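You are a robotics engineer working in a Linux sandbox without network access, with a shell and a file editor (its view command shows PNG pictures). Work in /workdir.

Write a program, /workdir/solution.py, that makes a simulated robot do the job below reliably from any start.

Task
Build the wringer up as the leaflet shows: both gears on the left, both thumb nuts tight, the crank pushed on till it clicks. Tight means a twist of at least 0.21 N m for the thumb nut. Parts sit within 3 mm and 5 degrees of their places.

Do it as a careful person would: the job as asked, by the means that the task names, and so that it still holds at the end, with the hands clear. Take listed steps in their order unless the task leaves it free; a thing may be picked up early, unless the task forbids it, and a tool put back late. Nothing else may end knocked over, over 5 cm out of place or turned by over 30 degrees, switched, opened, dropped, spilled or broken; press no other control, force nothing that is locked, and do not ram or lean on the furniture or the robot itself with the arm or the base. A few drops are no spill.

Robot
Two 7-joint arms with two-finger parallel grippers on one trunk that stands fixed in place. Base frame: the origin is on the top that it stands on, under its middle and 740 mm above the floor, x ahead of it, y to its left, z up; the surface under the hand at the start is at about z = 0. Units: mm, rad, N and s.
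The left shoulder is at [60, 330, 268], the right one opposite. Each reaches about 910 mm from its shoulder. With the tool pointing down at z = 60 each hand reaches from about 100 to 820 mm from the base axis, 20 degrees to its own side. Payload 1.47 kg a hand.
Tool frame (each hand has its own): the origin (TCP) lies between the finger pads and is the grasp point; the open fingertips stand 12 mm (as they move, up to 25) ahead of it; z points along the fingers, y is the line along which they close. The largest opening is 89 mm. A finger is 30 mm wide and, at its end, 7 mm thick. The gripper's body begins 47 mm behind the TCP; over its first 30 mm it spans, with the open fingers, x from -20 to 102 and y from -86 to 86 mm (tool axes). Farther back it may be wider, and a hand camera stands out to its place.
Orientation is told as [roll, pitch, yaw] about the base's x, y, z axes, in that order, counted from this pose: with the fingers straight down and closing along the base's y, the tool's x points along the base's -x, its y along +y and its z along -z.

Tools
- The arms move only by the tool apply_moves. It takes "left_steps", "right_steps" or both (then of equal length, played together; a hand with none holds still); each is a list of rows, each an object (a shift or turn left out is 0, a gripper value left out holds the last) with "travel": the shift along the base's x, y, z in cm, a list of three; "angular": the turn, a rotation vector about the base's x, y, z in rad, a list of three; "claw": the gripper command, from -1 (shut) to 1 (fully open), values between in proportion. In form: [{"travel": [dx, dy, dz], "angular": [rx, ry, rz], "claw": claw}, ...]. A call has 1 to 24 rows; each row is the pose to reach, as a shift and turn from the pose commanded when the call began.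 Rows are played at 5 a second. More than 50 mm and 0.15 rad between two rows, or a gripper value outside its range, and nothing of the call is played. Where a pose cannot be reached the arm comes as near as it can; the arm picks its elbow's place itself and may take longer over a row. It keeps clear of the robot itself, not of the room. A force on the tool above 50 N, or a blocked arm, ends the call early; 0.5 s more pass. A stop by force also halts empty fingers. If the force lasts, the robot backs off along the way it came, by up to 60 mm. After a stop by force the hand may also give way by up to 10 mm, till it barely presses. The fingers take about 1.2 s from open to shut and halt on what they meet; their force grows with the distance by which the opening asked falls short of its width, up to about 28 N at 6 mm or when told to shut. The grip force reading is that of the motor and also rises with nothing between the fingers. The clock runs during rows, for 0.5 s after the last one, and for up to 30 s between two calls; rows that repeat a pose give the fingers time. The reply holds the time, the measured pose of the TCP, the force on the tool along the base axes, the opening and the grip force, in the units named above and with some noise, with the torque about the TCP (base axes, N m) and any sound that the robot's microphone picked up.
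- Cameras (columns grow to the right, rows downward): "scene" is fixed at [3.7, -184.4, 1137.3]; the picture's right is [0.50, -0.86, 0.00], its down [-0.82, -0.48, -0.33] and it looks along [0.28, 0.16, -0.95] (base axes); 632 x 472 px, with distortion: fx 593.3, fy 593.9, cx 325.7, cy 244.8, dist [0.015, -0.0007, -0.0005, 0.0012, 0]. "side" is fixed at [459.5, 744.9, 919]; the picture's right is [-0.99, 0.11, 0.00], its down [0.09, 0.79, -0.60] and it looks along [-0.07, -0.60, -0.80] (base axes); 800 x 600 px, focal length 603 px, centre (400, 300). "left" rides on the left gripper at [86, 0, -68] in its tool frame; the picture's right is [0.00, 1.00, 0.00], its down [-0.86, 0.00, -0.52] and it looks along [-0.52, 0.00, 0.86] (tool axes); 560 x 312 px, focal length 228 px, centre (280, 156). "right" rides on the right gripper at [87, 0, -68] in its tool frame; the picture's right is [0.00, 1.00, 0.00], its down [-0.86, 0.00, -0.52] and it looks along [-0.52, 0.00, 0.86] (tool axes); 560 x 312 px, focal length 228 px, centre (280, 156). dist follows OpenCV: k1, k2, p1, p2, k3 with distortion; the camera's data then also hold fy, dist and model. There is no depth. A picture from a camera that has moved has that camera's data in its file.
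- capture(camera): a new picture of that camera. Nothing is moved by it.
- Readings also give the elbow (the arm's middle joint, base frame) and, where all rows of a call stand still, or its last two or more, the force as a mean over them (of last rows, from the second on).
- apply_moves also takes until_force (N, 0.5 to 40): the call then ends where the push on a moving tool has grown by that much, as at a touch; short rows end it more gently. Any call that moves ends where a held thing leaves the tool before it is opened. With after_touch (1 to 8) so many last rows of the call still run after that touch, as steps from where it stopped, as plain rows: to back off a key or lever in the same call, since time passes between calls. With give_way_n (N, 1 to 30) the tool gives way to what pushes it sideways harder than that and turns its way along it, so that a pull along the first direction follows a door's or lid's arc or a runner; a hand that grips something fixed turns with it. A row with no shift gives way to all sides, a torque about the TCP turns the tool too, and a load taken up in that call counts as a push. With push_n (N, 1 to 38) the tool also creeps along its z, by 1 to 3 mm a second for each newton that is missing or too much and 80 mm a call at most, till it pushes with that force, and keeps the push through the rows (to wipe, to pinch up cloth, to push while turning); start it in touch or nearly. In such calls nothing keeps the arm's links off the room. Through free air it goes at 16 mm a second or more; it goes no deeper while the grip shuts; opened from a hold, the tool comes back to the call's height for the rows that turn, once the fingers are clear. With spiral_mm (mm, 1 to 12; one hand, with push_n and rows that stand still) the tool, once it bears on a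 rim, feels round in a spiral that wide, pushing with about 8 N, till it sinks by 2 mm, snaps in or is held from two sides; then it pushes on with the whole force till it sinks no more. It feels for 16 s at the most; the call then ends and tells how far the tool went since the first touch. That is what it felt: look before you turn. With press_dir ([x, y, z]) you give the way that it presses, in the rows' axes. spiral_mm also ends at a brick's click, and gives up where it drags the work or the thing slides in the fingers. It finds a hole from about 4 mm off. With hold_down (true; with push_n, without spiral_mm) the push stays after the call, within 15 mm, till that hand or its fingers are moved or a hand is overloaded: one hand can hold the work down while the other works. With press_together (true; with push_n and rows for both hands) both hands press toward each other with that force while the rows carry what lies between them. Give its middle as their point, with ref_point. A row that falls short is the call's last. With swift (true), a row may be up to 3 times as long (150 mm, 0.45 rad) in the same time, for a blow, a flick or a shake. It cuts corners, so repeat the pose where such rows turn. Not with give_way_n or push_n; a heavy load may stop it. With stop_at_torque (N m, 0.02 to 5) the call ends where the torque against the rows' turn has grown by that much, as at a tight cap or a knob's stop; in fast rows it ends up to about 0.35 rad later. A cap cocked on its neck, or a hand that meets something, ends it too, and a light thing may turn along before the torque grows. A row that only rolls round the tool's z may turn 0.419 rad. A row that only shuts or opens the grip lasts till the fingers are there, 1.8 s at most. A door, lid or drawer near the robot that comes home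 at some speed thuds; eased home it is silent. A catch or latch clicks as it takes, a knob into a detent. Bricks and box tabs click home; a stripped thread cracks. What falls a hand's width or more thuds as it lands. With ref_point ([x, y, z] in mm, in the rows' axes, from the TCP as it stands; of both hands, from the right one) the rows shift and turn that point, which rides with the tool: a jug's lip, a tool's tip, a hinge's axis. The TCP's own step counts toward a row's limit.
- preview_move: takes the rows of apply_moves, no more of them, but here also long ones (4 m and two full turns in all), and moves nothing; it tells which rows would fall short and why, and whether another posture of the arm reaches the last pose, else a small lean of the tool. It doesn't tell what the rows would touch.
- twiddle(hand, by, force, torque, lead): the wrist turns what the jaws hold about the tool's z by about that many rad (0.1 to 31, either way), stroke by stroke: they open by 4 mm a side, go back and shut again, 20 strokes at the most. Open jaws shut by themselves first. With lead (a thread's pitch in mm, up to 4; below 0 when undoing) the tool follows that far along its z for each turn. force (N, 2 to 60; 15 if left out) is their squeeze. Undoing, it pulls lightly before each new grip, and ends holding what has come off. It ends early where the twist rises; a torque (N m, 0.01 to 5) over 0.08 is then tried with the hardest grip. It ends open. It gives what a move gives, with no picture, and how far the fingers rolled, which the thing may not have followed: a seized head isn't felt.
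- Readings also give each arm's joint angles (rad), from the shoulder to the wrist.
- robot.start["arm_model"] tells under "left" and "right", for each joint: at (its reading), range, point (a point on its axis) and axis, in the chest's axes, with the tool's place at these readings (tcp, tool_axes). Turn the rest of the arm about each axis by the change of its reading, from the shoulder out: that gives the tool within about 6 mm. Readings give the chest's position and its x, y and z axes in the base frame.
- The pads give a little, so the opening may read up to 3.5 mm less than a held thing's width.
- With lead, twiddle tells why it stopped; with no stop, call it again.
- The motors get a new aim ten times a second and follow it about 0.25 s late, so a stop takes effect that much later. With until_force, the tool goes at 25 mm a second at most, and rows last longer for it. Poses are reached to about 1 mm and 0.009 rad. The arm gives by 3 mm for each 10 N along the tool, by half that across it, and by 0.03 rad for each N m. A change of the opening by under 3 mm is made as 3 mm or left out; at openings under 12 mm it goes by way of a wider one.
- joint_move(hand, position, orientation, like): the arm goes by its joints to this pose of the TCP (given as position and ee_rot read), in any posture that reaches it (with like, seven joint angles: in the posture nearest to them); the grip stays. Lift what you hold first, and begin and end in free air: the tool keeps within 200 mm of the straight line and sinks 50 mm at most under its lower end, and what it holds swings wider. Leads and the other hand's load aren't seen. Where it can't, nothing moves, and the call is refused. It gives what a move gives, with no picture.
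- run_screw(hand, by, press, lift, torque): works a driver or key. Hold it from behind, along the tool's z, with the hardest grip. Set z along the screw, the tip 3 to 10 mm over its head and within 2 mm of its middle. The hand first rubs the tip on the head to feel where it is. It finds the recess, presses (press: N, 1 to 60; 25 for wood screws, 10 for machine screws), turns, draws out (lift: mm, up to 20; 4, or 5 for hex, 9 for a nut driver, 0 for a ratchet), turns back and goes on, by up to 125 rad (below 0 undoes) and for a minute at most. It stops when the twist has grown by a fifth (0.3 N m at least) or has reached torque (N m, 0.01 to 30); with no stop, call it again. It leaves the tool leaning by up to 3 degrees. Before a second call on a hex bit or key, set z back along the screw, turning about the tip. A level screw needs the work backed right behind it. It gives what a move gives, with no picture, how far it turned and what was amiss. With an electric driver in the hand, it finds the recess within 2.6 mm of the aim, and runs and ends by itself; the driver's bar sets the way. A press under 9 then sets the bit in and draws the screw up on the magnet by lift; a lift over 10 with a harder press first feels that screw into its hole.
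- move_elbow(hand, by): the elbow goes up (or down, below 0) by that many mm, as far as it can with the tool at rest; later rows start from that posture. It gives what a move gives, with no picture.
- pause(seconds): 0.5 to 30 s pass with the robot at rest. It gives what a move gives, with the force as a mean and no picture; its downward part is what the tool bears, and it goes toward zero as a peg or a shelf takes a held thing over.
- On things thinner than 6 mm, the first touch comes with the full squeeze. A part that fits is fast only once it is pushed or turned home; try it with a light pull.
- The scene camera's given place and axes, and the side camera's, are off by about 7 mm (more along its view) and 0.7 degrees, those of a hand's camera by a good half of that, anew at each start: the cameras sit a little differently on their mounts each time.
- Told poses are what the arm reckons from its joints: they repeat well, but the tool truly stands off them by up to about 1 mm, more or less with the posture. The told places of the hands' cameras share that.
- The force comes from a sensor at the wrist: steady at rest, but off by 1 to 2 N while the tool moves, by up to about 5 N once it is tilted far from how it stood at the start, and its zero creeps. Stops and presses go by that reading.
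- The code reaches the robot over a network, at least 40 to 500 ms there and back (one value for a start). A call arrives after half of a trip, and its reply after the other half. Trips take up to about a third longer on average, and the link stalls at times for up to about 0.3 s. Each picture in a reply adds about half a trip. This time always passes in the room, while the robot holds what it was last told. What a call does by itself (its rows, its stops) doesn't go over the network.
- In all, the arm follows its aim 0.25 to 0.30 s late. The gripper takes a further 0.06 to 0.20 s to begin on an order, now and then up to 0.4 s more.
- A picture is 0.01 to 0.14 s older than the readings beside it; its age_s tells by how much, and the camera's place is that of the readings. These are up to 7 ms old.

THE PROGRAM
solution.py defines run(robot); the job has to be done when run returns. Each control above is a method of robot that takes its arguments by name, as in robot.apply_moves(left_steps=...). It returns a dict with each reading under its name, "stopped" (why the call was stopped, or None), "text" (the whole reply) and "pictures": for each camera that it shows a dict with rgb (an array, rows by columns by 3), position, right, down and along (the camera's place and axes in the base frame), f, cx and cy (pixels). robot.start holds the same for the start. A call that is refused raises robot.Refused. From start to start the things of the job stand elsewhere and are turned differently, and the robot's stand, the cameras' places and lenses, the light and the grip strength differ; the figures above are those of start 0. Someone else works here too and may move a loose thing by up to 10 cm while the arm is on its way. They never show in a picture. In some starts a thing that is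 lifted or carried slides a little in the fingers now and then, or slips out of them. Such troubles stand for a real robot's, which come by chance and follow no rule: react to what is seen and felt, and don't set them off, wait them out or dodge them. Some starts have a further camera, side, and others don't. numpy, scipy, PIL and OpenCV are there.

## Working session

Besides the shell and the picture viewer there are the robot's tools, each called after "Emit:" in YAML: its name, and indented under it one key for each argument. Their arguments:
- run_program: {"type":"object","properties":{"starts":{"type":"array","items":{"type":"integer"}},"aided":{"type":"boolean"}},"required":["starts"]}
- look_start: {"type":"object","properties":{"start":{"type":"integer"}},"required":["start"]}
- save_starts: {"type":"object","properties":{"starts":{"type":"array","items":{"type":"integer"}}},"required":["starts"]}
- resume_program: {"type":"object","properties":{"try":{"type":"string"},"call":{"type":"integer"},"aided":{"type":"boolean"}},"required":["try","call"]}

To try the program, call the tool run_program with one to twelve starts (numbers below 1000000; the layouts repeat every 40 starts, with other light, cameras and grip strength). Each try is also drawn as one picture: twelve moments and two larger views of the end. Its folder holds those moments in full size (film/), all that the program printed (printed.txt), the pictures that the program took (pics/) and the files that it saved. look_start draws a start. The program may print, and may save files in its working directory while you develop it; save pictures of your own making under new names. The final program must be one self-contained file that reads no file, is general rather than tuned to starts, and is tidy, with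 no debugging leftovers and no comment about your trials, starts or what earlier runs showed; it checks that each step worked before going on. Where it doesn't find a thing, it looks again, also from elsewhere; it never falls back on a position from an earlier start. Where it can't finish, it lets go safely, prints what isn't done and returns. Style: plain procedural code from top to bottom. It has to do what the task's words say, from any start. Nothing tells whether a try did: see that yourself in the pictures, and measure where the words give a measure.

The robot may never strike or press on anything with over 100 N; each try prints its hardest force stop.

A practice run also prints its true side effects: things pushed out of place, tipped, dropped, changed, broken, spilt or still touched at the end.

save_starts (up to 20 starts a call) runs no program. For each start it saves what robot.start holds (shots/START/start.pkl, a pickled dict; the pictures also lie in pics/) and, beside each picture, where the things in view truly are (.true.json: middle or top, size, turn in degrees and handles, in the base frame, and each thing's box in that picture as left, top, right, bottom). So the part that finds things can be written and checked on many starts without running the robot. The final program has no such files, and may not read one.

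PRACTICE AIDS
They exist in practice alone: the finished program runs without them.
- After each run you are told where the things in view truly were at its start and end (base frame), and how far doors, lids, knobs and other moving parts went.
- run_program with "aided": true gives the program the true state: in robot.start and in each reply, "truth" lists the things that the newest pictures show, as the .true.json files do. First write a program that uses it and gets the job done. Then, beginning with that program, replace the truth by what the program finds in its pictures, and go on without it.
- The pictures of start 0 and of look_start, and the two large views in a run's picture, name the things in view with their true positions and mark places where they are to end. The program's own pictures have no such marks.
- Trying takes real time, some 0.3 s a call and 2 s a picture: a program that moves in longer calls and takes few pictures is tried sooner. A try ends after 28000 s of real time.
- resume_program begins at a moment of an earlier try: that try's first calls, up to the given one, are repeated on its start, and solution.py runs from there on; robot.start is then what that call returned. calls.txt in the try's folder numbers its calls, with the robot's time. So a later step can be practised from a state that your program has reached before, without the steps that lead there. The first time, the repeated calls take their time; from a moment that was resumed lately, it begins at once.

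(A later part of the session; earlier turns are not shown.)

```bash
cd /workdir; cat src/30_arm.py src/35_move.py
```

```text
# ---------------------------------------------------------------- the arms and the room that they need

# Link, place from the shoulder with all joints at zero, and radius; the left arm is the mirror image.
ARM_BALLS = np.array([
    (0, 0, 0, -290, 68), (0, 0, 0, -230, 47), (0, 0, 0, -190, 47), (0, 0, 0, -150, 47), (1, 0, 0, -100, 47),
    (1, 0, 5, -50, 51), (1, 0, 10, 0, 56), (2, 0, 68, 0, 57), (2, 0, 66, 55, 56), (2, 0, 55, 110, 55),
    (2, 0, 15, 155, 50), (2, 0, 0, 190, 48), (3, 5, 0, 225, 48), (3, 45, 10, 280, 55), (4, 52, -50, 293, 48),
    (4, 35, -52, 345, 46), (4, 0, -45, 395, 45), (4, -25, -5, 430, 47), (4, -25, 0, 465, 43),
    (5, -25, -20, 510, 32), (5, -25, -48, 550, 27), (5, -25, -48, 590, 28), (5, -25, -35, 635, 42),
    (6, -25, 20, 635, 45), (6, -65, 0, 632, 43), (6, -101, 0, 635, 45), (6, -101, 0, 675, 43),
    (6, -101, 0, 710, 41)])
ARM_LINKS = ARM_BALLS[:, 0]
MAST = solid([rod(2, 0, 0, 60, 0, 160, DARK), box(-90, 35, -45, 45, 150, 260, DARK)]
             + [rod(2, -25 - 0.25 * (z - 204), 0, 35, z - 40, z + 40, DARK) for z in range(280, 720, 80)]
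             + [box(-250, 120, -260, 260, 760, 1200, DARK)])
CLUTTER = Record(shape=solid([box(-200, 1200, -1500, 1500, -50, 45, DARK)]), pose=np.eye(4))
# Balls on a gripper, in tool axes, that the robot keeps off the axes of its bases and of its mast.
GUARDS = np.array([(0, 20, -5, 101), (0, -20, -5, 101), (0, 64, -87, 80), (0, -64, -87, 80), (94, 0, -80, 84),
                   (-28, 0, -86, 99)])
PARKED = np.array([1.3, -0.15, -1.9, 1.5, 0, 1.9, 0.7])
TRANSIT_GAP = 20
ARM_GAP = 25
WRIST_ROLL = 2.3


def model_arm(start, hand):
    model, chest = start["arm_model"][hand], np.array(start["chest position"])
    axes, points = unit(model["axis"]), np.array(model["point"]) + chest
    twists = np.zeros((7, 4, 4))
    twists[:, :3, :3] = [np.cross(np.eye(3), axis) for axis in axes]
    twists[:, :3, 3] = np.cross(points, axes)
    arm = Record(axes=axes, points=points, twists=twists, at=np.array(model["at"]), shoulder=points[1],
                 limits=np.array(model["range"]).T, tool=pose(model["tcp"] + chest, squared_up(model["tool_axes"])))
    arm.limits[:, 4] = -WRIST_ROLL, WRIST_ROLL
    places = ARM_BALLS[:, 1:4] * [1, -np.sign(arm.shoulder[1]), 1] + arm.shoulder
    upright = link_poses(arm, np.zeros((1, 7)))[0]
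    arm.balls = np.array([[*carry(invert(upright[link]), place), 1] for link, place in zip(ARM_LINKS, places)])
    return arm


def link_poses(arm, joints):
    angles = (joints - arm.at)[:, :, None, None]
    steps = np.eye(4) + np.sin(angles) * arm.twists + (1 - np.cos(angles)) * (arm.twists @ arm.twists)
    links = np.tile(np.eye(4), (len(joints), 8, 1, 1))
    for index in range(7):
        links[:, index + 1] = links[:, index] @ steps[:, index]
    return links


def tool_poses(arm, joints):
    return link_poses(arm, joints)[:, 7] @ arm.tool


def jacobians(arm, joints):
    links = link_poses(arm, joints)
    tools = links[:, 7] @ arm.tool
    axes = (links[:, :7, :3, :3] @ arm.axes[:, :, None])[..., 0]
    points = (links[:, :7, :3, :3] @ arm.points[:, :, None])[..., 0] + links[:, :7, :3, 3]
    return tools, np.concatenate([np.cross(axes, tools[:, None, :3, 3] - points) / 300, axes], 2)


def solve(arm, target, joints, rounds, wrap=False):
    """Moves each row of joints the shortest way to the tool pose; also tells which got there in good shape."""
    for _ in range(rounds):
        tools, columns = jacobians(arm, joints)
        error = np.hstack([(target[:3, 3] - tools[:, :3, 3]) / 300,
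                           Rotation.from_matrix(target[:3, :3] @ tools[:, :3, :3].transpose(0, 2, 1)).as_rotvec()])
        square = columns.transpose(0, 2, 1) @ columns
        there = np.abs(error).max(1) < 1e-3
        if there.all():
            break
        step = (columns @ np.linalg.solve(square + 1e-3 * np.eye(6), error[..., None]))[..., 0]
        joints = joints + step * np.minimum(1, 0.5 / np.maximum(np.abs(step).max(1, keepdims=True), 1e-9))
        if wrap:
            joints[:, ::2] = (joints[:, ::2] + np.pi) % (2 * np.pi) - np.pi
            joints[:, 1::2] = np.clip(joints[:, 1::2], *arm.limits[:, 1::2])
    inside = ((joints > arm.limits[0] + 0.07) & (joints < arm.limits[1] - 0.07)).all(1)
    return joints, there & inside & (np.linalg.eigvalsh(square)[:, 0] > 0.1 ** 2)


def joints_of(hand):
    return np.array(world.reading[hand + "_joint angles"])


def tool_of(hand):
    angles = Rotation.from_euler("xyz", world.reading[hand + "_ee_rot"])
    return pose(world.reading[hand + "_position"], angles.as_matrix() @ FINGERS_DOWN)


def opening_of(hand):
    return float(np.clip(world.reading[hand + "_gripper_width"], 0, WIDE_OPEN))


def hand_balls(width, load=None):
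    """The balls of a gripper and of the part in it, in tool axes."""
    rows = balls(gripper(round(width)))
    if load is None:
        return rows
    held = balls(load.shape)
    return np.vstack([rows, np.column_stack([carry(load.grip, held[:, :3]), held[:, 3]])])


def placed_balls(hand, joints, rows):
    """The centres of an arm's balls, followed by those of its hand, for each row of joints; and their radii."""
    arm = world.arms[hand]
    links = link_poses(arm, joints)
    tools = links[:, 7] @ arm.tool
    own = (links[:, ARM_LINKS] @ arm.balls[:, :, None])[..., :3, 0]
    carried = rows[:, :3] @ tools[:, :3, :3].transpose(0, 2, 1) + tools[:, None, :3, 3]
    return np.concatenate([own, carried], 1), np.concatenate([ARM_BALLS[:, 4], rows[:, 3]])


def obstacles(*without):
    lying = [part for part in world.parts if part.sure and part.hand is None]
    return world.fixtures + [part for part in lying if all(part is not other for other in without)]


def room(points, radii, things, gap=0.0):
    """How far each ball stays from the table and, beyond the gap, from the things."""
    flat, size = points.reshape(-1, 3), np.broadcast_to(radii, points.shape[:-1]).reshape(-1)
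    free, size = flat[:, 2] - size, size + gap
    for thing in things:
        local = carry(invert(thing.pose), flat)
        near = np.maximum(thing.shape.low - local, local - thing.shape.high).max(1) - size < 20
        if near.any():
            free[near] = np.minimum(free[near], distance(thing.shape, local[near]) - size[near])
    return free.reshape(points.shape[:-1])


def between(points, radii, others, other_radii):
    """The least gap between two sets of balls, for each row."""
    square = ((points ** 2).sum(-1)[..., None] + (others ** 2).sum(-1)[..., None, :]
              - 2 * points @ others.swapaxes(-1, -2))
    return (np.sqrt(np.maximum(square, 0)) - radii[:, None] - other_radii).min((-1, -2))


def hand_margins(rows):
    """The fingers may come very near to things; the rest of the hand keeps a little more."""
    return np.where((rows[:, 2] > -55) & (rows[:, 3] < 10), 0.4, 3.5)


def hand_fits(tools, rows, things, gap):
    points = np.array([carry(tool, rows[:, :3]) for tool in tools])
    return room(points, rows[:, 3] + hand_margins(rows), things, gap).min() >= 0


def claimed(hand, joints, rows):
    """The balls that the other arm has to stay out of; it may come nearest to the fixed base."""
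    rows = coarse(rows)
    points, radii = placed_balls(hand, joints, rows)
    gaps = np.concatenate([np.minimum(4 + 10 * ARM_LINKS, ARM_GAP), np.full(len(rows), ARM_GAP - 6)])
    return points.reshape(-1, 3), np.tile(radii + gaps, len(joints))


def other_arm(hand):
    other = OTHER[hand]
    return claimed(other, joints_of(other)[None], hand_balls(opening_of(other), world.load[other]))


def own_gap(points, radii):
    """How far the links of an arm stay from each other, for each row of placed balls."""
    links = np.pad(ARM_LINKS, (0, len(radii) - len(ARM_LINKS)), constant_values=7)
    pairs = (links >= 5, links <= 2), (links == 4, links <= 1), (links == 7, (links == 3) | (links == 4))
    return np.min([between(points[:, far], radii[far], points[:, near], radii[near]) for far, near in pairs], 0)


def from_columns(points):
    """The level distance of points from the nearest of the arms' bases and the mast."""
    axes = [(0, 0)] + [arm.shoulder[:2] for arm in world.arms.values()]
    return np.linalg.norm(points[..., None, :2] - axes, axis=-1).min(-1)


def column_gap(tools):
    points = GUARDS[:, :3] @ tools[:, :3, :3].transpose(0, 2, 1) + tools[:, None, :3, 3]
    beyond = points[..., 2] - np.clip(points[..., 2], 71, 277)
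    return (np.hypot(from_columns(points), beyond) - GUARDS[:, 3]).min(1)


def slack(hand, joints, rows, things, gap, company=None):
    """How much room is left beyond what is needed, for each row of joints."""
    points, radii = placed_balls(hand, joints, rows)
    margins = np.concatenate([np.full(len(ARM_LINKS), 14), hand_margins(rows)])
    moving = slice(np.count_nonzero(ARM_LINKS < 2), None)
    return np.min([room(points[:, moving], (radii + margins)[moving], things, gap).min(1),
                   own_gap(points, radii) - 6 - gap / 2,
                   column_gap(tool_poses(world.arms[hand], joints)) + 10 - gap,
                   between(points, radii, *(company or world.parking[OTHER[hand]].balls)) - gap / 4], 0)


def posture(hand, path, rows, things, gap, company=None, spare=0.0):
    """The most comfortable joints that take the tool along the poses of path, or None.

    spare is the turn in rad that the last joint has to have left to either side.
    """
    arm = world.arms[hand]
    wrist = path[-1][:3, 3] - 247 * path[-1][:3, 2] - arm.shoulder
    off_columns = column_gap(np.array(path)).min()
    if np.linalg.norm(wrist) > 725 or off_columns < -10 or not hand_fits(path, rows, things, gap):
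        return None
    heading = np.arctan2(wrist[1], wrist[0]) * arm.axes[0, 2]
    seeds = np.array([(heading - 0.5 * swivel, -0.2, swivel, 1.9, roll, bend, spin)
                      for swivel in (0, 0.5, -0.5, 1.3, -1.3) for spin in (-2.1, 0, 2.1)
                      for roll, bend in ((0, 1.5), (1.6, 1.2), (-1.6, 1.2), (0, -0.8))])
    joints, good = solve(arm, path[-1], seeds, 25, wrap=True)
    track = [joints[good & (np.abs(joints[:, 6]) < arm.limits[1, 6] - spare)]]
    for target in path[-2::-1]:
        if len(track[0]):
            joints, good = solve(arm, target, track[0], 8)
            good &= np.abs(joints - track[0]).max(1) < 0.9
            track = [step[good] for step in [joints] + track]
    track = np.stack(track, 1)
    cost = 0.5 * max(14 - off_columns, 0)
    for miss in world.misses:
        if miss.hand == hand and (np.abs(miss.path[-1] - path[-1]) < [0.2, 0.2, 0.2, 12]).all():
            track, cost = track[np.abs(track[:, 0] - miss.track[0]).max(1) > 0.25], cost + 4
    cost += (np.abs(track[:, -1]) @ [0.1, 0, 0.6, 0, 0.4, 0, 0.1]
             + 3 * np.maximum(0.35 - np.minimum(track - arm.limits[0], arm.limits[1] - track).min(1), 0).sum(1))
    cost += 0.15 * np.maximum(25 - own_gap(*placed_balls(hand, track[:, -1], rows)), 0) + 2 * (track[:, -1, 3] > 2.75)
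    for index in np.argsort(cost)[:20]:
        if slack(hand, track[index], rows, things, gap, company).min() >= 0:
            return Record(hand=hand, path=path, track=track[index], cost=cost[index], rows=rows)
    return None


def stride(changes):
    return np.linalg.norm(changes * [1, 1, 1, 1, 0.7, 0.7, 0.4], axis=-1)


def steady(tools, leash):
    """Which poses keep a load about upright and within a leash of the way between the first two."""
    places, tilts = tools[:, :3, 3], np.arccos(np.clip(-tools[:, 2, 2], -1, 1))
    offsets = (places - places[0])[:, :2]
    along = np.clip(offsets @ offsets[1] / (offsets[1] @ offsets[1] + 1), 0, 1)
    astray = np.maximum(np.linalg.norm(offsets - along[:, None] * offsets[1], axis=1), places[:, 2] - places[:2, 2].max())
    return (tilts < tilts[:2].max() + 0.4) & (astray < leash)


def route(hand, goal, longest, leash):
    """Postures from here to the goal with clear, straight joint moves between them; none if there is no way.

    longest limits the stride of the first move.
    """
    arm, start = world.arms[hand], joints_of(hand)
    rows, company = hand_balls(opening_of(hand), world.load[hand]), other_arm(hand)
    things = obstacles() + world.unknown + [CLUTTER]
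    nodes = [start, goal, *world.trail[hand]]
    for end, height in itertools.product((start, goal), (70, 180, 300)):
        nodes.append(solve(arm, shift(z=height) @ tool_poses(arm, end[None])[0], end[None], 10)[0][0])
    shares = world.dice.uniform(-0.1, 1.1, (300, 7))
    scatter = world.dice.normal(size=(300, 7)) * np.linspace(0.1, 0.9, 300)[:, None]
    nodes = np.clip(np.vstack([nodes, start + shares * (goal - start) + scatter]),
                    arm.limits[0] + 0.03, arm.limits[1] - 0.03)
    if world.load[hand]:
        nodes = nodes[steady(tool_poses(arm, nodes), leash)]
    free = np.concatenate([slack(hand, nodes[first:first + 30], rows, things, TRANSIT_GAP, company)
                           for first in range(0, len(nodes), 30)])
    keep = np.flatnonzero((free >= 0) | (np.arange(len(nodes)) < 2))[:70]
    nodes, free = nodes[keep], np.minimum(free[keep], 0)
    lengths = stride(nodes[:, None] - nodes) + 0.5
    lengths[0, stride(nodes - start) > longest] = np.inf

    @functools.cache
    def clear(first, second):
        sweep = np.abs(nodes[second] - nodes[first]) @ [600, 600, 500, 500, 300, 300, 130]
        share = np.linspace(0, 1, int(sweep / 25) + 3)
        joints = nodes[first] + share[:, None] * (nodes[second] - nodes[first])
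        places = tool_poses(arm, joints)[:, :3, 3]
        if (np.linalg.norm(places - places[0] - share[:, None] * (places[-1] - places[0]), axis=1).max() > 170
                or places[:, 2].min() < min(places[0, 2], places[-1, 2]) - 35):
            return False
        covered = np.linalg.norm(places[:, None] - places[[0, -1]], axis=2)
        allowed = np.minimum((free[[first, second]] - 2 + 0.15 * covered).min(1), 0)
        return all((slack(hand, joints[part::4], rows, things, TRANSIT_GAP, company) >= allowed[part::4]).all()
                   for part in range(min(4, len(joints))))

    for _ in range(500):
        before = shortest_path(lengths, indices=0, return_predecessors=True)[1]
        if before[1] < 0:
            break
        chain = [1]
        while chain[0]:
            chain.insert(0, before[chain[0]])
        closed = next((leg for leg in itertools.pairwise(chain) if not clear(*sorted(leg))), None)
        if closed is None:
            return nodes[chain[1:]]
        lengths[closed] = lengths[closed[::-1]] = np.inf
    return []


# ---------------------------------------------------------------- moving

def act(control, **arguments):
    """Calls a control of the robot, and notices when a carried part is gone."""
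    try:
        world.reading = getattr(world.robot, control)(**arguments)
    except world.robot.Refused as reason:
        raise Refusal(str(reason)) from reason
    world.sounds += "".join(line for line in world.reading["text"].split("\n") if line.startswith("heard"))
    if control in ("joint_move", "twiddle") or world.reading["stopped"]:
        world.commanded = {hand: tool_of(hand) for hand in HANDS}
    for hand, part in world.load.items():
        gone = "left the tool" in (world.reading["stopped"] or "") and opening_of(hand) < 2
        if part is not None and (gone or opening_of(hand) < part.width - 6):
            let_go(part, sure=False)
            raise Setback(f"the {part.kind.name} left the {hand} hand")
    return world.reading


def let_go(part, sure):
    """Enters in the map that a part is no longer held."""
    world.load[part.hand] = None
    part.pose, part.hand, part.sure = tool_of(part.hand) @ part.grip, None, sure


def glide(hand, target, step=25.0, guard=None, **options):
    """Moves the tool in a straight line; tells whether it arrived without a stop."""
    if guard:
        options["until_force"] = guard
    while True:
        start = world.commanded[hand]
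        travel, spin = difference(start, target)
        count = int(max(np.linalg.norm(travel) / step, np.linalg.norm(spin) / 0.08)) + 1
        shares = np.arange(1, min(count, 24) + 1) / count
        rows = [{"travel": (travel * share / 10).tolist(), "angular": (spin * share).tolist()} for share in shares]
        expected = blend(start, target, shares[-1])
        stopped = act("apply_moves", **{hand + "_steps": rows}, **options)["stopped"]
        arrived = not stopped and apart(tool_of(hand), expected) < 6
        world.commanded[hand] = blend(expected, tool_of(hand), 0.3 if arrived else 1)
        if not arrived or count <= 24:
            return arrived


def set_opening(hand, width):
    claw = float(np.clip(2 * width / WIDE_OPEN - 1, -1, 1))
    act("apply_moves", **{hand + "_steps": [{"claw": claw}] * 2})


def travel(plan, attempts):
    """Brings a hand by its joints to the start of a planned track; tells whether it got there."""
    hand, longest, refusals = plan.hand, np.inf, 0
    for attempt in range(attempts):
        if np.abs(joints_of(hand) - plan.track[0]).max() < 0.02:
            return True
        if refusals > 1 and plan is not world.parking[hand]:
            break
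        stops = route(hand, plan.track[0], longest, 110 + 40 * attempt)
        for joints in stops:
            tool, start = tool_poses(world.arms[hand], joints[None])[0], joints_of(hand)
            angles = Rotation.from_matrix(tool[:3, :3] @ FINGERS_DOWN).as_euler("xyz")
            try:
                reply = act("joint_move", hand=hand, position=tool[:3, 3].tolist(), orientation=angles.tolist(),
                            like=joints.tolist())
            except Refusal:
                longest = max(0.6 * stride(joints - start), 0.45)
                refusals += np.allclose(joints, plan.track[0])
                break
            world.trail[hand], longest = world.trail[hand][-5:] + [start], np.inf
            if reply["stopped"]:
                raise Setback(f"the {hand} arm was stopped on its way: {reply['stopped']}")
            if np.allclose(joints, plan.track[0]):
                return True
    return False


def go(plan):
    """Brings a hand to the start of a planned track, with the other arm out of the way."""
    hand, other = plan.hand, OTHER[plan.hand]
    if between(*placed_balls(hand, plan.track, plan.rows), *other_arm(hand)).min() < 0:
        park(other)
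    if travel(plan, 3):
        return
    if not world.way_out[other]:
        park(other)
    if not travel(plan, 7):
        world.misses.append(plan)
        raise Setback(f"no clear way for the {hand} arm")


def park(hand):
    """Parks an arm; where it is hemmed in, the other one gives way, and then it draws straight back."""
    for attempts, retreat in ((3, 0), (5, 0), (5, 40), (7, 40)):
        if retreat:
            glide(hand, pose(retreat * unit(Z - tool_of(hand)[:3, 2])) @ world.commanded[hand], 8, guard=6)
        if travel(world.parking[hand], attempts):
            return
        if not world.way_out[OTHER[hand]]:
            travel(world.parking[OTHER[hand]], attempts)
    raise Setback(f"no clear way for the {hand} arm")


def plan_parking(hand):
    track, rows = PARKED[None], hand_balls(WIDE_OPEN)
    return Record(hand=hand, path=tool_poses(world.arms[hand], track), track=track, rows=rows,
                  balls=claimed(hand, track, rows))


def camera_pose(target, reach, heading, dip, roll=0):
    """A camera that looks at the target from a distance, along a heading and so many degrees downward."""
    level = pose(rotation=np.column_stack([-Y, -Z, X]))
    return pose(target) @ turn(Z, heading) @ turn(Y, dip) @ level @ turn(Z, roll) @ shift(z=-reach)


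def aim(hand, camera, company=None):
    """A plan that puts a hand's camera at this pose, or None."""
    tool = camera @ invert(world.lenses[hand] @ world.mounts[hand])
    return posture(hand, [tool], hand_balls(WIDE_OPEN), obstacles() + world.unknown + [CLUTTER], TRANSIT_GAP, company)


def aims(hand, target, stances, company=None):
    """The plans that look at a target from all round, for pairs of distance and dip."""
    cameras = [camera_pose(target, reach, heading, dip, roll)
               for (reach, dip), heading, roll in itertools.product(stances, range(0, 360, 45), (0, 180))]
    return list(filter(None, (aim(hand, camera, company) for camera in cameras)))


def effort(plan):
    return plan.cost + 0.15 * np.abs(plan.track[0] - joints_of(plan.hand)).max()


def go_to_any(plans):
    """Opens the hand at the first of these plans that can be reached; gives that hand in a list, or none."""
    for plan in plans[:4]:
        with contextlib.suppress(Setback):
            go(plan)
            if opening_of(plan.hand) < WIDE_OPEN - 4:
                set_opening(plan.hand, WIDE_OPEN)
            return [plan.hand]
    return []


def view_from(plans):
    return snap(*go_to_any(plans))


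def wake_up(robot):
    start = robot.start
    world.robot, world.reading, world.dice = robot, start, np.random.default_rng(0)
    world.arms = {hand: model_arm(start, hand) for hand in HANDS}
    world.mounts, world.load = {hand: np.eye(4) for hand in HANDS}, dict.fromkeys(HANDS)
    world.lenses = {hand: invert(tool_of(hand)) @ told_camera(start["pictures"][hand]) for hand in HANDS}
    world.optics = {hand: {"focal": picture["f"], "centre": np.array([picture["cx"], picture["cy"]]) - 0.5,
                           "size": np.array(picture["rgb"].shape[1::-1])}
                    for hand, picture in start["pictures"].items()}
    world.parts, world.racks, world.unknown, world.fixtures = [], [], [], [Record(shape=MAST, pose=np.eye(4))]
    world.way_out, world.trail, world.misses, world.sounds = dict.fromkeys(HANDS), dict.fromkeys(HANDS, []), [], ""
    world.commanded = {hand: tool_of(hand) for hand in HANDS}
    world.parking = {hand: plan_parking(hand) for hand in HANDS}
```

```bash
cd /workdir; cat src/50_hold.py
```

```text
# ---------------------------------------------------------------- taking and putting down

# The tool's lean in degrees, how far the fingertips' lower corner then stands behind what they pinch, and a price.
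LEANS = ((0, 15.5, 0), (20, 8.6, 0), (35, 3.4, 0), (50, -1.7, 0), (65, -6.9, 0),
         (12, 22, 1.5), (27, 15, 1.5), (42, 6, 1.5), (52, 3, 1.5), (62, 0.5, 1.5))


def chance_leans(count=50):
    """Rows like those of LEANS, drawn from all that still have the pads over what they pinch."""
    leans = world.dice.uniform(1, 68, count)
    farthest_back = np.minimum(31 * np.cos(np.radians(leans)) - 4, 7.5 / np.tan(np.radians(leans)))
    return np.column_stack([leans, world.dice.uniform(4 - leans / 6, farthest_back), np.zeros(count)])


def ways_down(tool):
    """The paths by which the tool may come to a grasp: aslant, from high above, or along its fingers."""
    up, back = unit(Z - tool[2, 1] * tool[:3, 1]), -tool[:3, 2]
    slanted = [(up + back) / (up + back)[2] * height + 15 * up for height in (70, 25, 0)]
    plumb = [(height + 15) * Z for height in (*np.arange(max(230 - tool[2, 3], 70), 30, -45), 25, 0)]
    endwise = [back * length + 2 * Z for length in (140, 105, 70, 40, 15)]
    in_frame = (np.abs(carry(invert(world.frame.pose), tool[:3, 3])) < FRAME.shape.high)[:2].all()
    return [[pose(offset) @ tool for offset in (*way, 0 * Z)] for way in (slanted, plumb, endwise)[int(in_frame):]]


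def path_to(plan, tool):
    """The path of a plan, moved so that it ends at this pose."""
    return [pose(stop[:3, 3] - plan.path[-1][:3, 3]) @ tool for stop in plan.path]


def leaning(plan):
    return 0.04 * np.degrees(np.arccos(min(-plan.path[-1][2, 2], 1)))


def reaches(hand, hold, part, lies):
    """The plans that bring the open hand round a part, for each of the poses in which it might lie."""
    things, plans = obstacles(part) + world.racks + world.unknown, []
    for lie in lies:
        for spare, gap, price in ((16, 5, 0), (11, 1.5, 1), (8, 0, 3), (6, -1.5, 8)):
            rows, tool = hand_balls(hold.width + spare), lie @ hold.pose
            paths = ways_down(tool) if hand_fits([tool], rows, things, gap) else []
            path = next((path for path in paths if hand_fits(path, rows, things, gap)), None)
            plan = path and posture(hand, path, rows, things, gap)
            if plan:
                plan.cost += price + leaning(plan) / 2 + (path is not paths[0])
                plans.append(Record(**vars(plan), hold=hold, opening=hold.width + spare, lie=lie))
                break
    return plans


def fittings(hand, hold, step):
    """The plans that bring a part, so held, to its place in the wringer."""
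    things, plans = obstacles(*unfitted(step.kind)) + world.unknown, []
    for twin in step.kind.twins:
        path = [tool_at(step, twin, invert(hold.pose), stop) for stop in step.stops]
        plan = posture(hand, path, hand_balls(hold.width + 7), things, 0, spare=1.2 if step.kind is NUT else 0)
        if plan:
            plans.append(Record(**vars(plan) | {"cost": plan.cost + leaning(plan)}, twin=twin))
    return plans


def tool_at(step, twin, grip, stop):
    """Where the tool is when the part in it is so many mm short of its release."""
    return world.frame.pose @ pose(step.way * stop) @ step.release @ twin @ invert(grip)


def best_pair(firsts, seconds):
    """The cost of the two plans that go best together, and those plans; or None."""
    pairs = [(first.cost + second.cost + 0.25 * np.abs(first.track[0] - second.track[0]).max(), first, second)
             for first in firsts for second in seconds]
    return min(pairs, key=lambda pair: pair[0], default=None)


def plan_transfer(part, lie, offers):
    """The best way to take a part that lies so and to fit it with the same grip, or None."""
    if lie[:3, :3] @ part.kind.ready @ -Z < 0.96:
        return None
    lies = [lie @ twin for twin in part.kind.twins]
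    pairs = [best_pair(reaches(hand, hold, part, lies), plans) for hand, hold, plans in offers]
    return min(filter(None, pairs), key=lambda pair: pair[0], default=None)


def is_handy(pair, offers):
    """Whether such a way is not much more awkward than the fitting itself has to be."""
    return pair is not None and pair[0] < min(plan.cost for *_, plans in offers for plan in plans) + 7


def go_in(plan):
    """Moves to the start of a plan whose path leads in among things, and notes the way out."""
    go(plan)
    world.way_out[plan.hand] = plan.path


def come_out(hand):
    """Leaves by the way that the hand came in."""
    path, world.way_out[hand] = world.way_out[hand], None
    if path:
        way = unit(path[0][:3, 3] - path[-1][:3, 3])
        left = (path[0][:3, 3] - tool_of(hand)[:3, 3]) @ way
        if left > 30:
            glide(hand, pose(18 * unit(path[-2][:3, 3] - path[-1][:3, 3])) @ world.commanded[hand], 8, guard=25)
        if left > 3:
            glide(hand, pose(way * ((path[0][:3, 3] - tool_of(hand)[:3, 3]) @ way)) @ world.commanded[hand], 14)


def lies_still(hand, part, reaches, least, within):
    """Fits a part to a new picture; tells whether it is within so many mm of its old place, or else hidden."""
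    views, expected = showing(snap(hand), part), part.pose
    examine(views, part, reaches)
    if views and (part.support < least or apart(part.pose, expected) > within):
        part.pose = expected
        return False
    return True


def come_down(part, plan):
    """Brings the open fingers round a part, looking twice on the way; gives the tool pose that was aimed at."""
    hand, mapped = plan.hand, part.pose
    if lies_still(hand, part, (8, 5, 3, 2), 0.45, 8):
        plan.lie, seen = part.pose @ invert(mapped) @ plan.lie, part.pose
        path = path_to(plan, plan.lie @ plan.hold.pose)
        if glide(hand, path[-3], 10, guard=7) and lies_still(hand, part, (4, 3, 2), 0.3, 4):
            part.pose = seen
            if all(glide(hand, stop, 10, guard=7) for stop in path[-2:]):
                return path[-1]
            if apart(tool_of(hand), path[-1]) < 3:
                glide(hand, shift(z=0.7) @ tool_of(hand))
                return path[-1]
    world.misses.append(plan)
    if "out of reach" in world.reading["text"]:
        raise Setback(f"the {hand} hand does not reach the {part.kind.name}")
    part.sure = False
    raise Setback(f"the {part.kind.name} does not lie as it was seen")


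def shut_on(part, hand, width):
    """Shuts a hand on a part of this width; tells whether it is held."""
    set_opening(hand, 0)
    if not width - 4.5 < opening_of(hand) < width + 3:
        return False
    world.load[hand], part.hand, part.width = part, hand, opening_of(hand)
    return True


def pick_up(part, plan):
    hand = plan.hand
    set_opening(hand, plan.opening)
    go_in(plan)
    tool = come_down(part, plan)
    if not shut_on(part, hand, plan.hold.width):
        part.sure = False
        world.misses.append(plan)
        set_opening(hand, plan.opening)
        raise Setback(f"the {part.kind.name} was not caught")
    part.taken = part.grip = shift(z=(tool - tool_of(hand))[:3, 3] @ tool[:3, 2]) @ invert(plan.hold.pose)
    part.home = plan
    come_out(hand)


def put_down(part, plan):
    hand = part.hand
    go_in(plan)
    path = path_to(plan, plan.lie @ invert(part.grip))
    if glide(hand, path[-2], 10, guard=6):
        glide(hand, shift(z=-3) @ path[-1], 3, guard=3)
    if not world.reading["stopped"] and apart(tool_of(hand), path[-1]) > 6:
        world.misses.append(plan)
        raise Setback(f"the {hand} hand does not reach down with the {part.kind.name}")
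    let_go(part, sure=False)
    set_opening(hand, plan.opening)
    come_out(hand)
    look_closely(middle(part) * [1, 1, 0], [part.kind])


def loose_holds(kind, lie, resting, leans=LEANS):
    """Ways to take a part that lies so, only to put it down resting so.

    Where the fingertips come down on the table first, a small part is let go that little way above it.
    """
    lying = Record(shape=kind.shape, pose=lie)
    ground = 0 if is_large(kind) else max(lowest(lying), 0)
    for (lean, behind, price), way, twin, (centre, closing, width) in itertools.product(
            leans, BOTH, kind.twins[:6] if kind.turns == 0 else [np.eye(4)], kind.pinches):
        centre, closing = carry(lie @ twin, np.array(centre)), (lie @ twin)[:3, :3] @ closing
        if abs(closing[2]) < (0.6 if is_large(kind) else 0.3) and (lean or way > 0):
            level, angle = unit(closing * [1, 1, 0]), np.radians(lean)
            back = np.cross(level, Z) * way
            along = -np.cos(angle) * Z - np.sin(angle) * back
            corner = centre * [1, 1, 0] + back * behind + Z * max(centre[2] - 10, ground + 2)
            tips = corner - 15.5 * (np.cos(angle) * back - np.sin(angle) * Z)
            for side in BOTH if kind.turns or (tips - centre) @ along > 0 else ():
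                tool = grasp(tips, side * level, along, width).pose
                lifts = [lift for lift in ((0,) if is_large(kind) else (0, 3, 5, 7, 9, 11))
                         if hand_fits([shift(z=lift) @ resting @ invert(lie) @ tool], hand_balls(width + 8), [], 0)]
                if lifts and hand_fits([tool], hand_balls(width + 11), [lying], -0.5):
                    yield Record(pose=invert(lie) @ tool, width=width, lift=lifts[0],
                                 price=price + lifts[0] / 2 + np.linalg.norm(centre - middle(lying)) / 40)


def free_lies(part, resting):
    """Poses on the open table, near the part and the frame, for a part that rests so."""
    inner = cv2.erode(np.uint8(world.table), np.ones((41, 41), np.uint8), borderValue=0) > 0
    spots = map_cells(0)[::14, ::14][inner[::14, ::14]]
    things, rows = obstacles(part) + world.racks + world.unknown, balls(part.shape)
    spots = spots[(room(spots + 30 * Z, 0, things, 45) > 0) & (spots[:, 0] > 150) & (from_columns(spots) > 190)]
    order = np.linalg.norm(spots - middle(part), axis=1) + np.linalg.norm(spots - middle(world.frame), axis=1)
    for spot, angle in itertools.product(spots[np.argsort(order)[:40]], range(0, 360, 45)):
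        lie = pose(spot) @ turn(Z, angle) @ resting
        if room(carry(shift(z=0.6) @ lie, rows[:, :3]), rows[:, 3], things, 25).min() > 0:
            yield lie


def takes(part, holds, lie):
    """Plans to take a part that lies so, by these holds and either hand."""
    return (plan for hold in holds for hand in HANDS for plan in reaches(hand, hold, part, [lie]))


def plan_put(part, resting, serves, leans=LEANS):
    """The plans to take a part by the easiest hold and to put it down, resting so, where that serves; or None."""
    ends = [part.pose] + [part.pose @ shift(z=part.shape.high[2]) @ turn(X, 180)] * (part.kind.turns == 0)
    picks = sorted((pick for lie in ends for pick in takes(part, loose_holds(part.kind, lie, resting, leans), lie)),
                   key=lambda pick: pick.cost + pick.hold.price)[:12]
    lies, useless = list(free_lies(part, resting)) if picks else [], set()
    for pick, index in itertools.product(picks, range(len(lies))):
        puts = [] if index in useless else reaches(pick.hand, pick.hold, part, [shift(z=pick.hold.lift) @ lies[index]])
        if puts and puts[0].cost < pick.cost + 8:
            if serves(lies[index]):
                return pick, puts[0]
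            useless.add(index)
    return None


def plan_relay(part, offers):
    """The plans to put a part down ready for fitting, or else so that it can be turned so next; or None."""
    kind, lying, ready = part.kind, -part.pose[2, :3], rested(part.kind, part.kind.ready)
    upright = lying @ kind.ready > 0.8
    resting = rested(kind, lying) if upright else ready
    plans = plan_put(part, resting,
                     lambda lie: is_handy(plan_transfer(part, lie @ invert(resting) @ ready, offers), offers))
    for down in sorted(kind.rests, key=lambda down: -down @ lying):
        onward = [] if plans or down @ kind.ready > 0.8 else list(loose_holds(kind, rested(kind, down), ready))
        if onward:
            plans = plan_put(part, rested(kind, down), lambda lie: len(list(takes(part, onward, lie))) > len(onward) / 3)
    return plans


def plan_rescue(part):
    """The plans to take a part out of a tight spot in any way at all and to put it in the open; or None."""
    for leans in (LEANS, chance_leans(), chance_leans()):
        plans = plan_put(part, rested(part.kind, -part.pose[2, :3]), lambda lie: apart(lie, part.pose) > 80, leans)
        if plans:
            return plans
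        if part.kind.turns == 0:
            part.pose = part.pose @ turn(Z, world.dice.uniform(0, 30))
    return None


def relay(part, plans):
    """Takes a part and puts it down again by a pair of plans; tells whether there were any."""
    if plans:
        pick_up(part, plans[0])
        put_down(part, plans[1])
    return plans is not None
```

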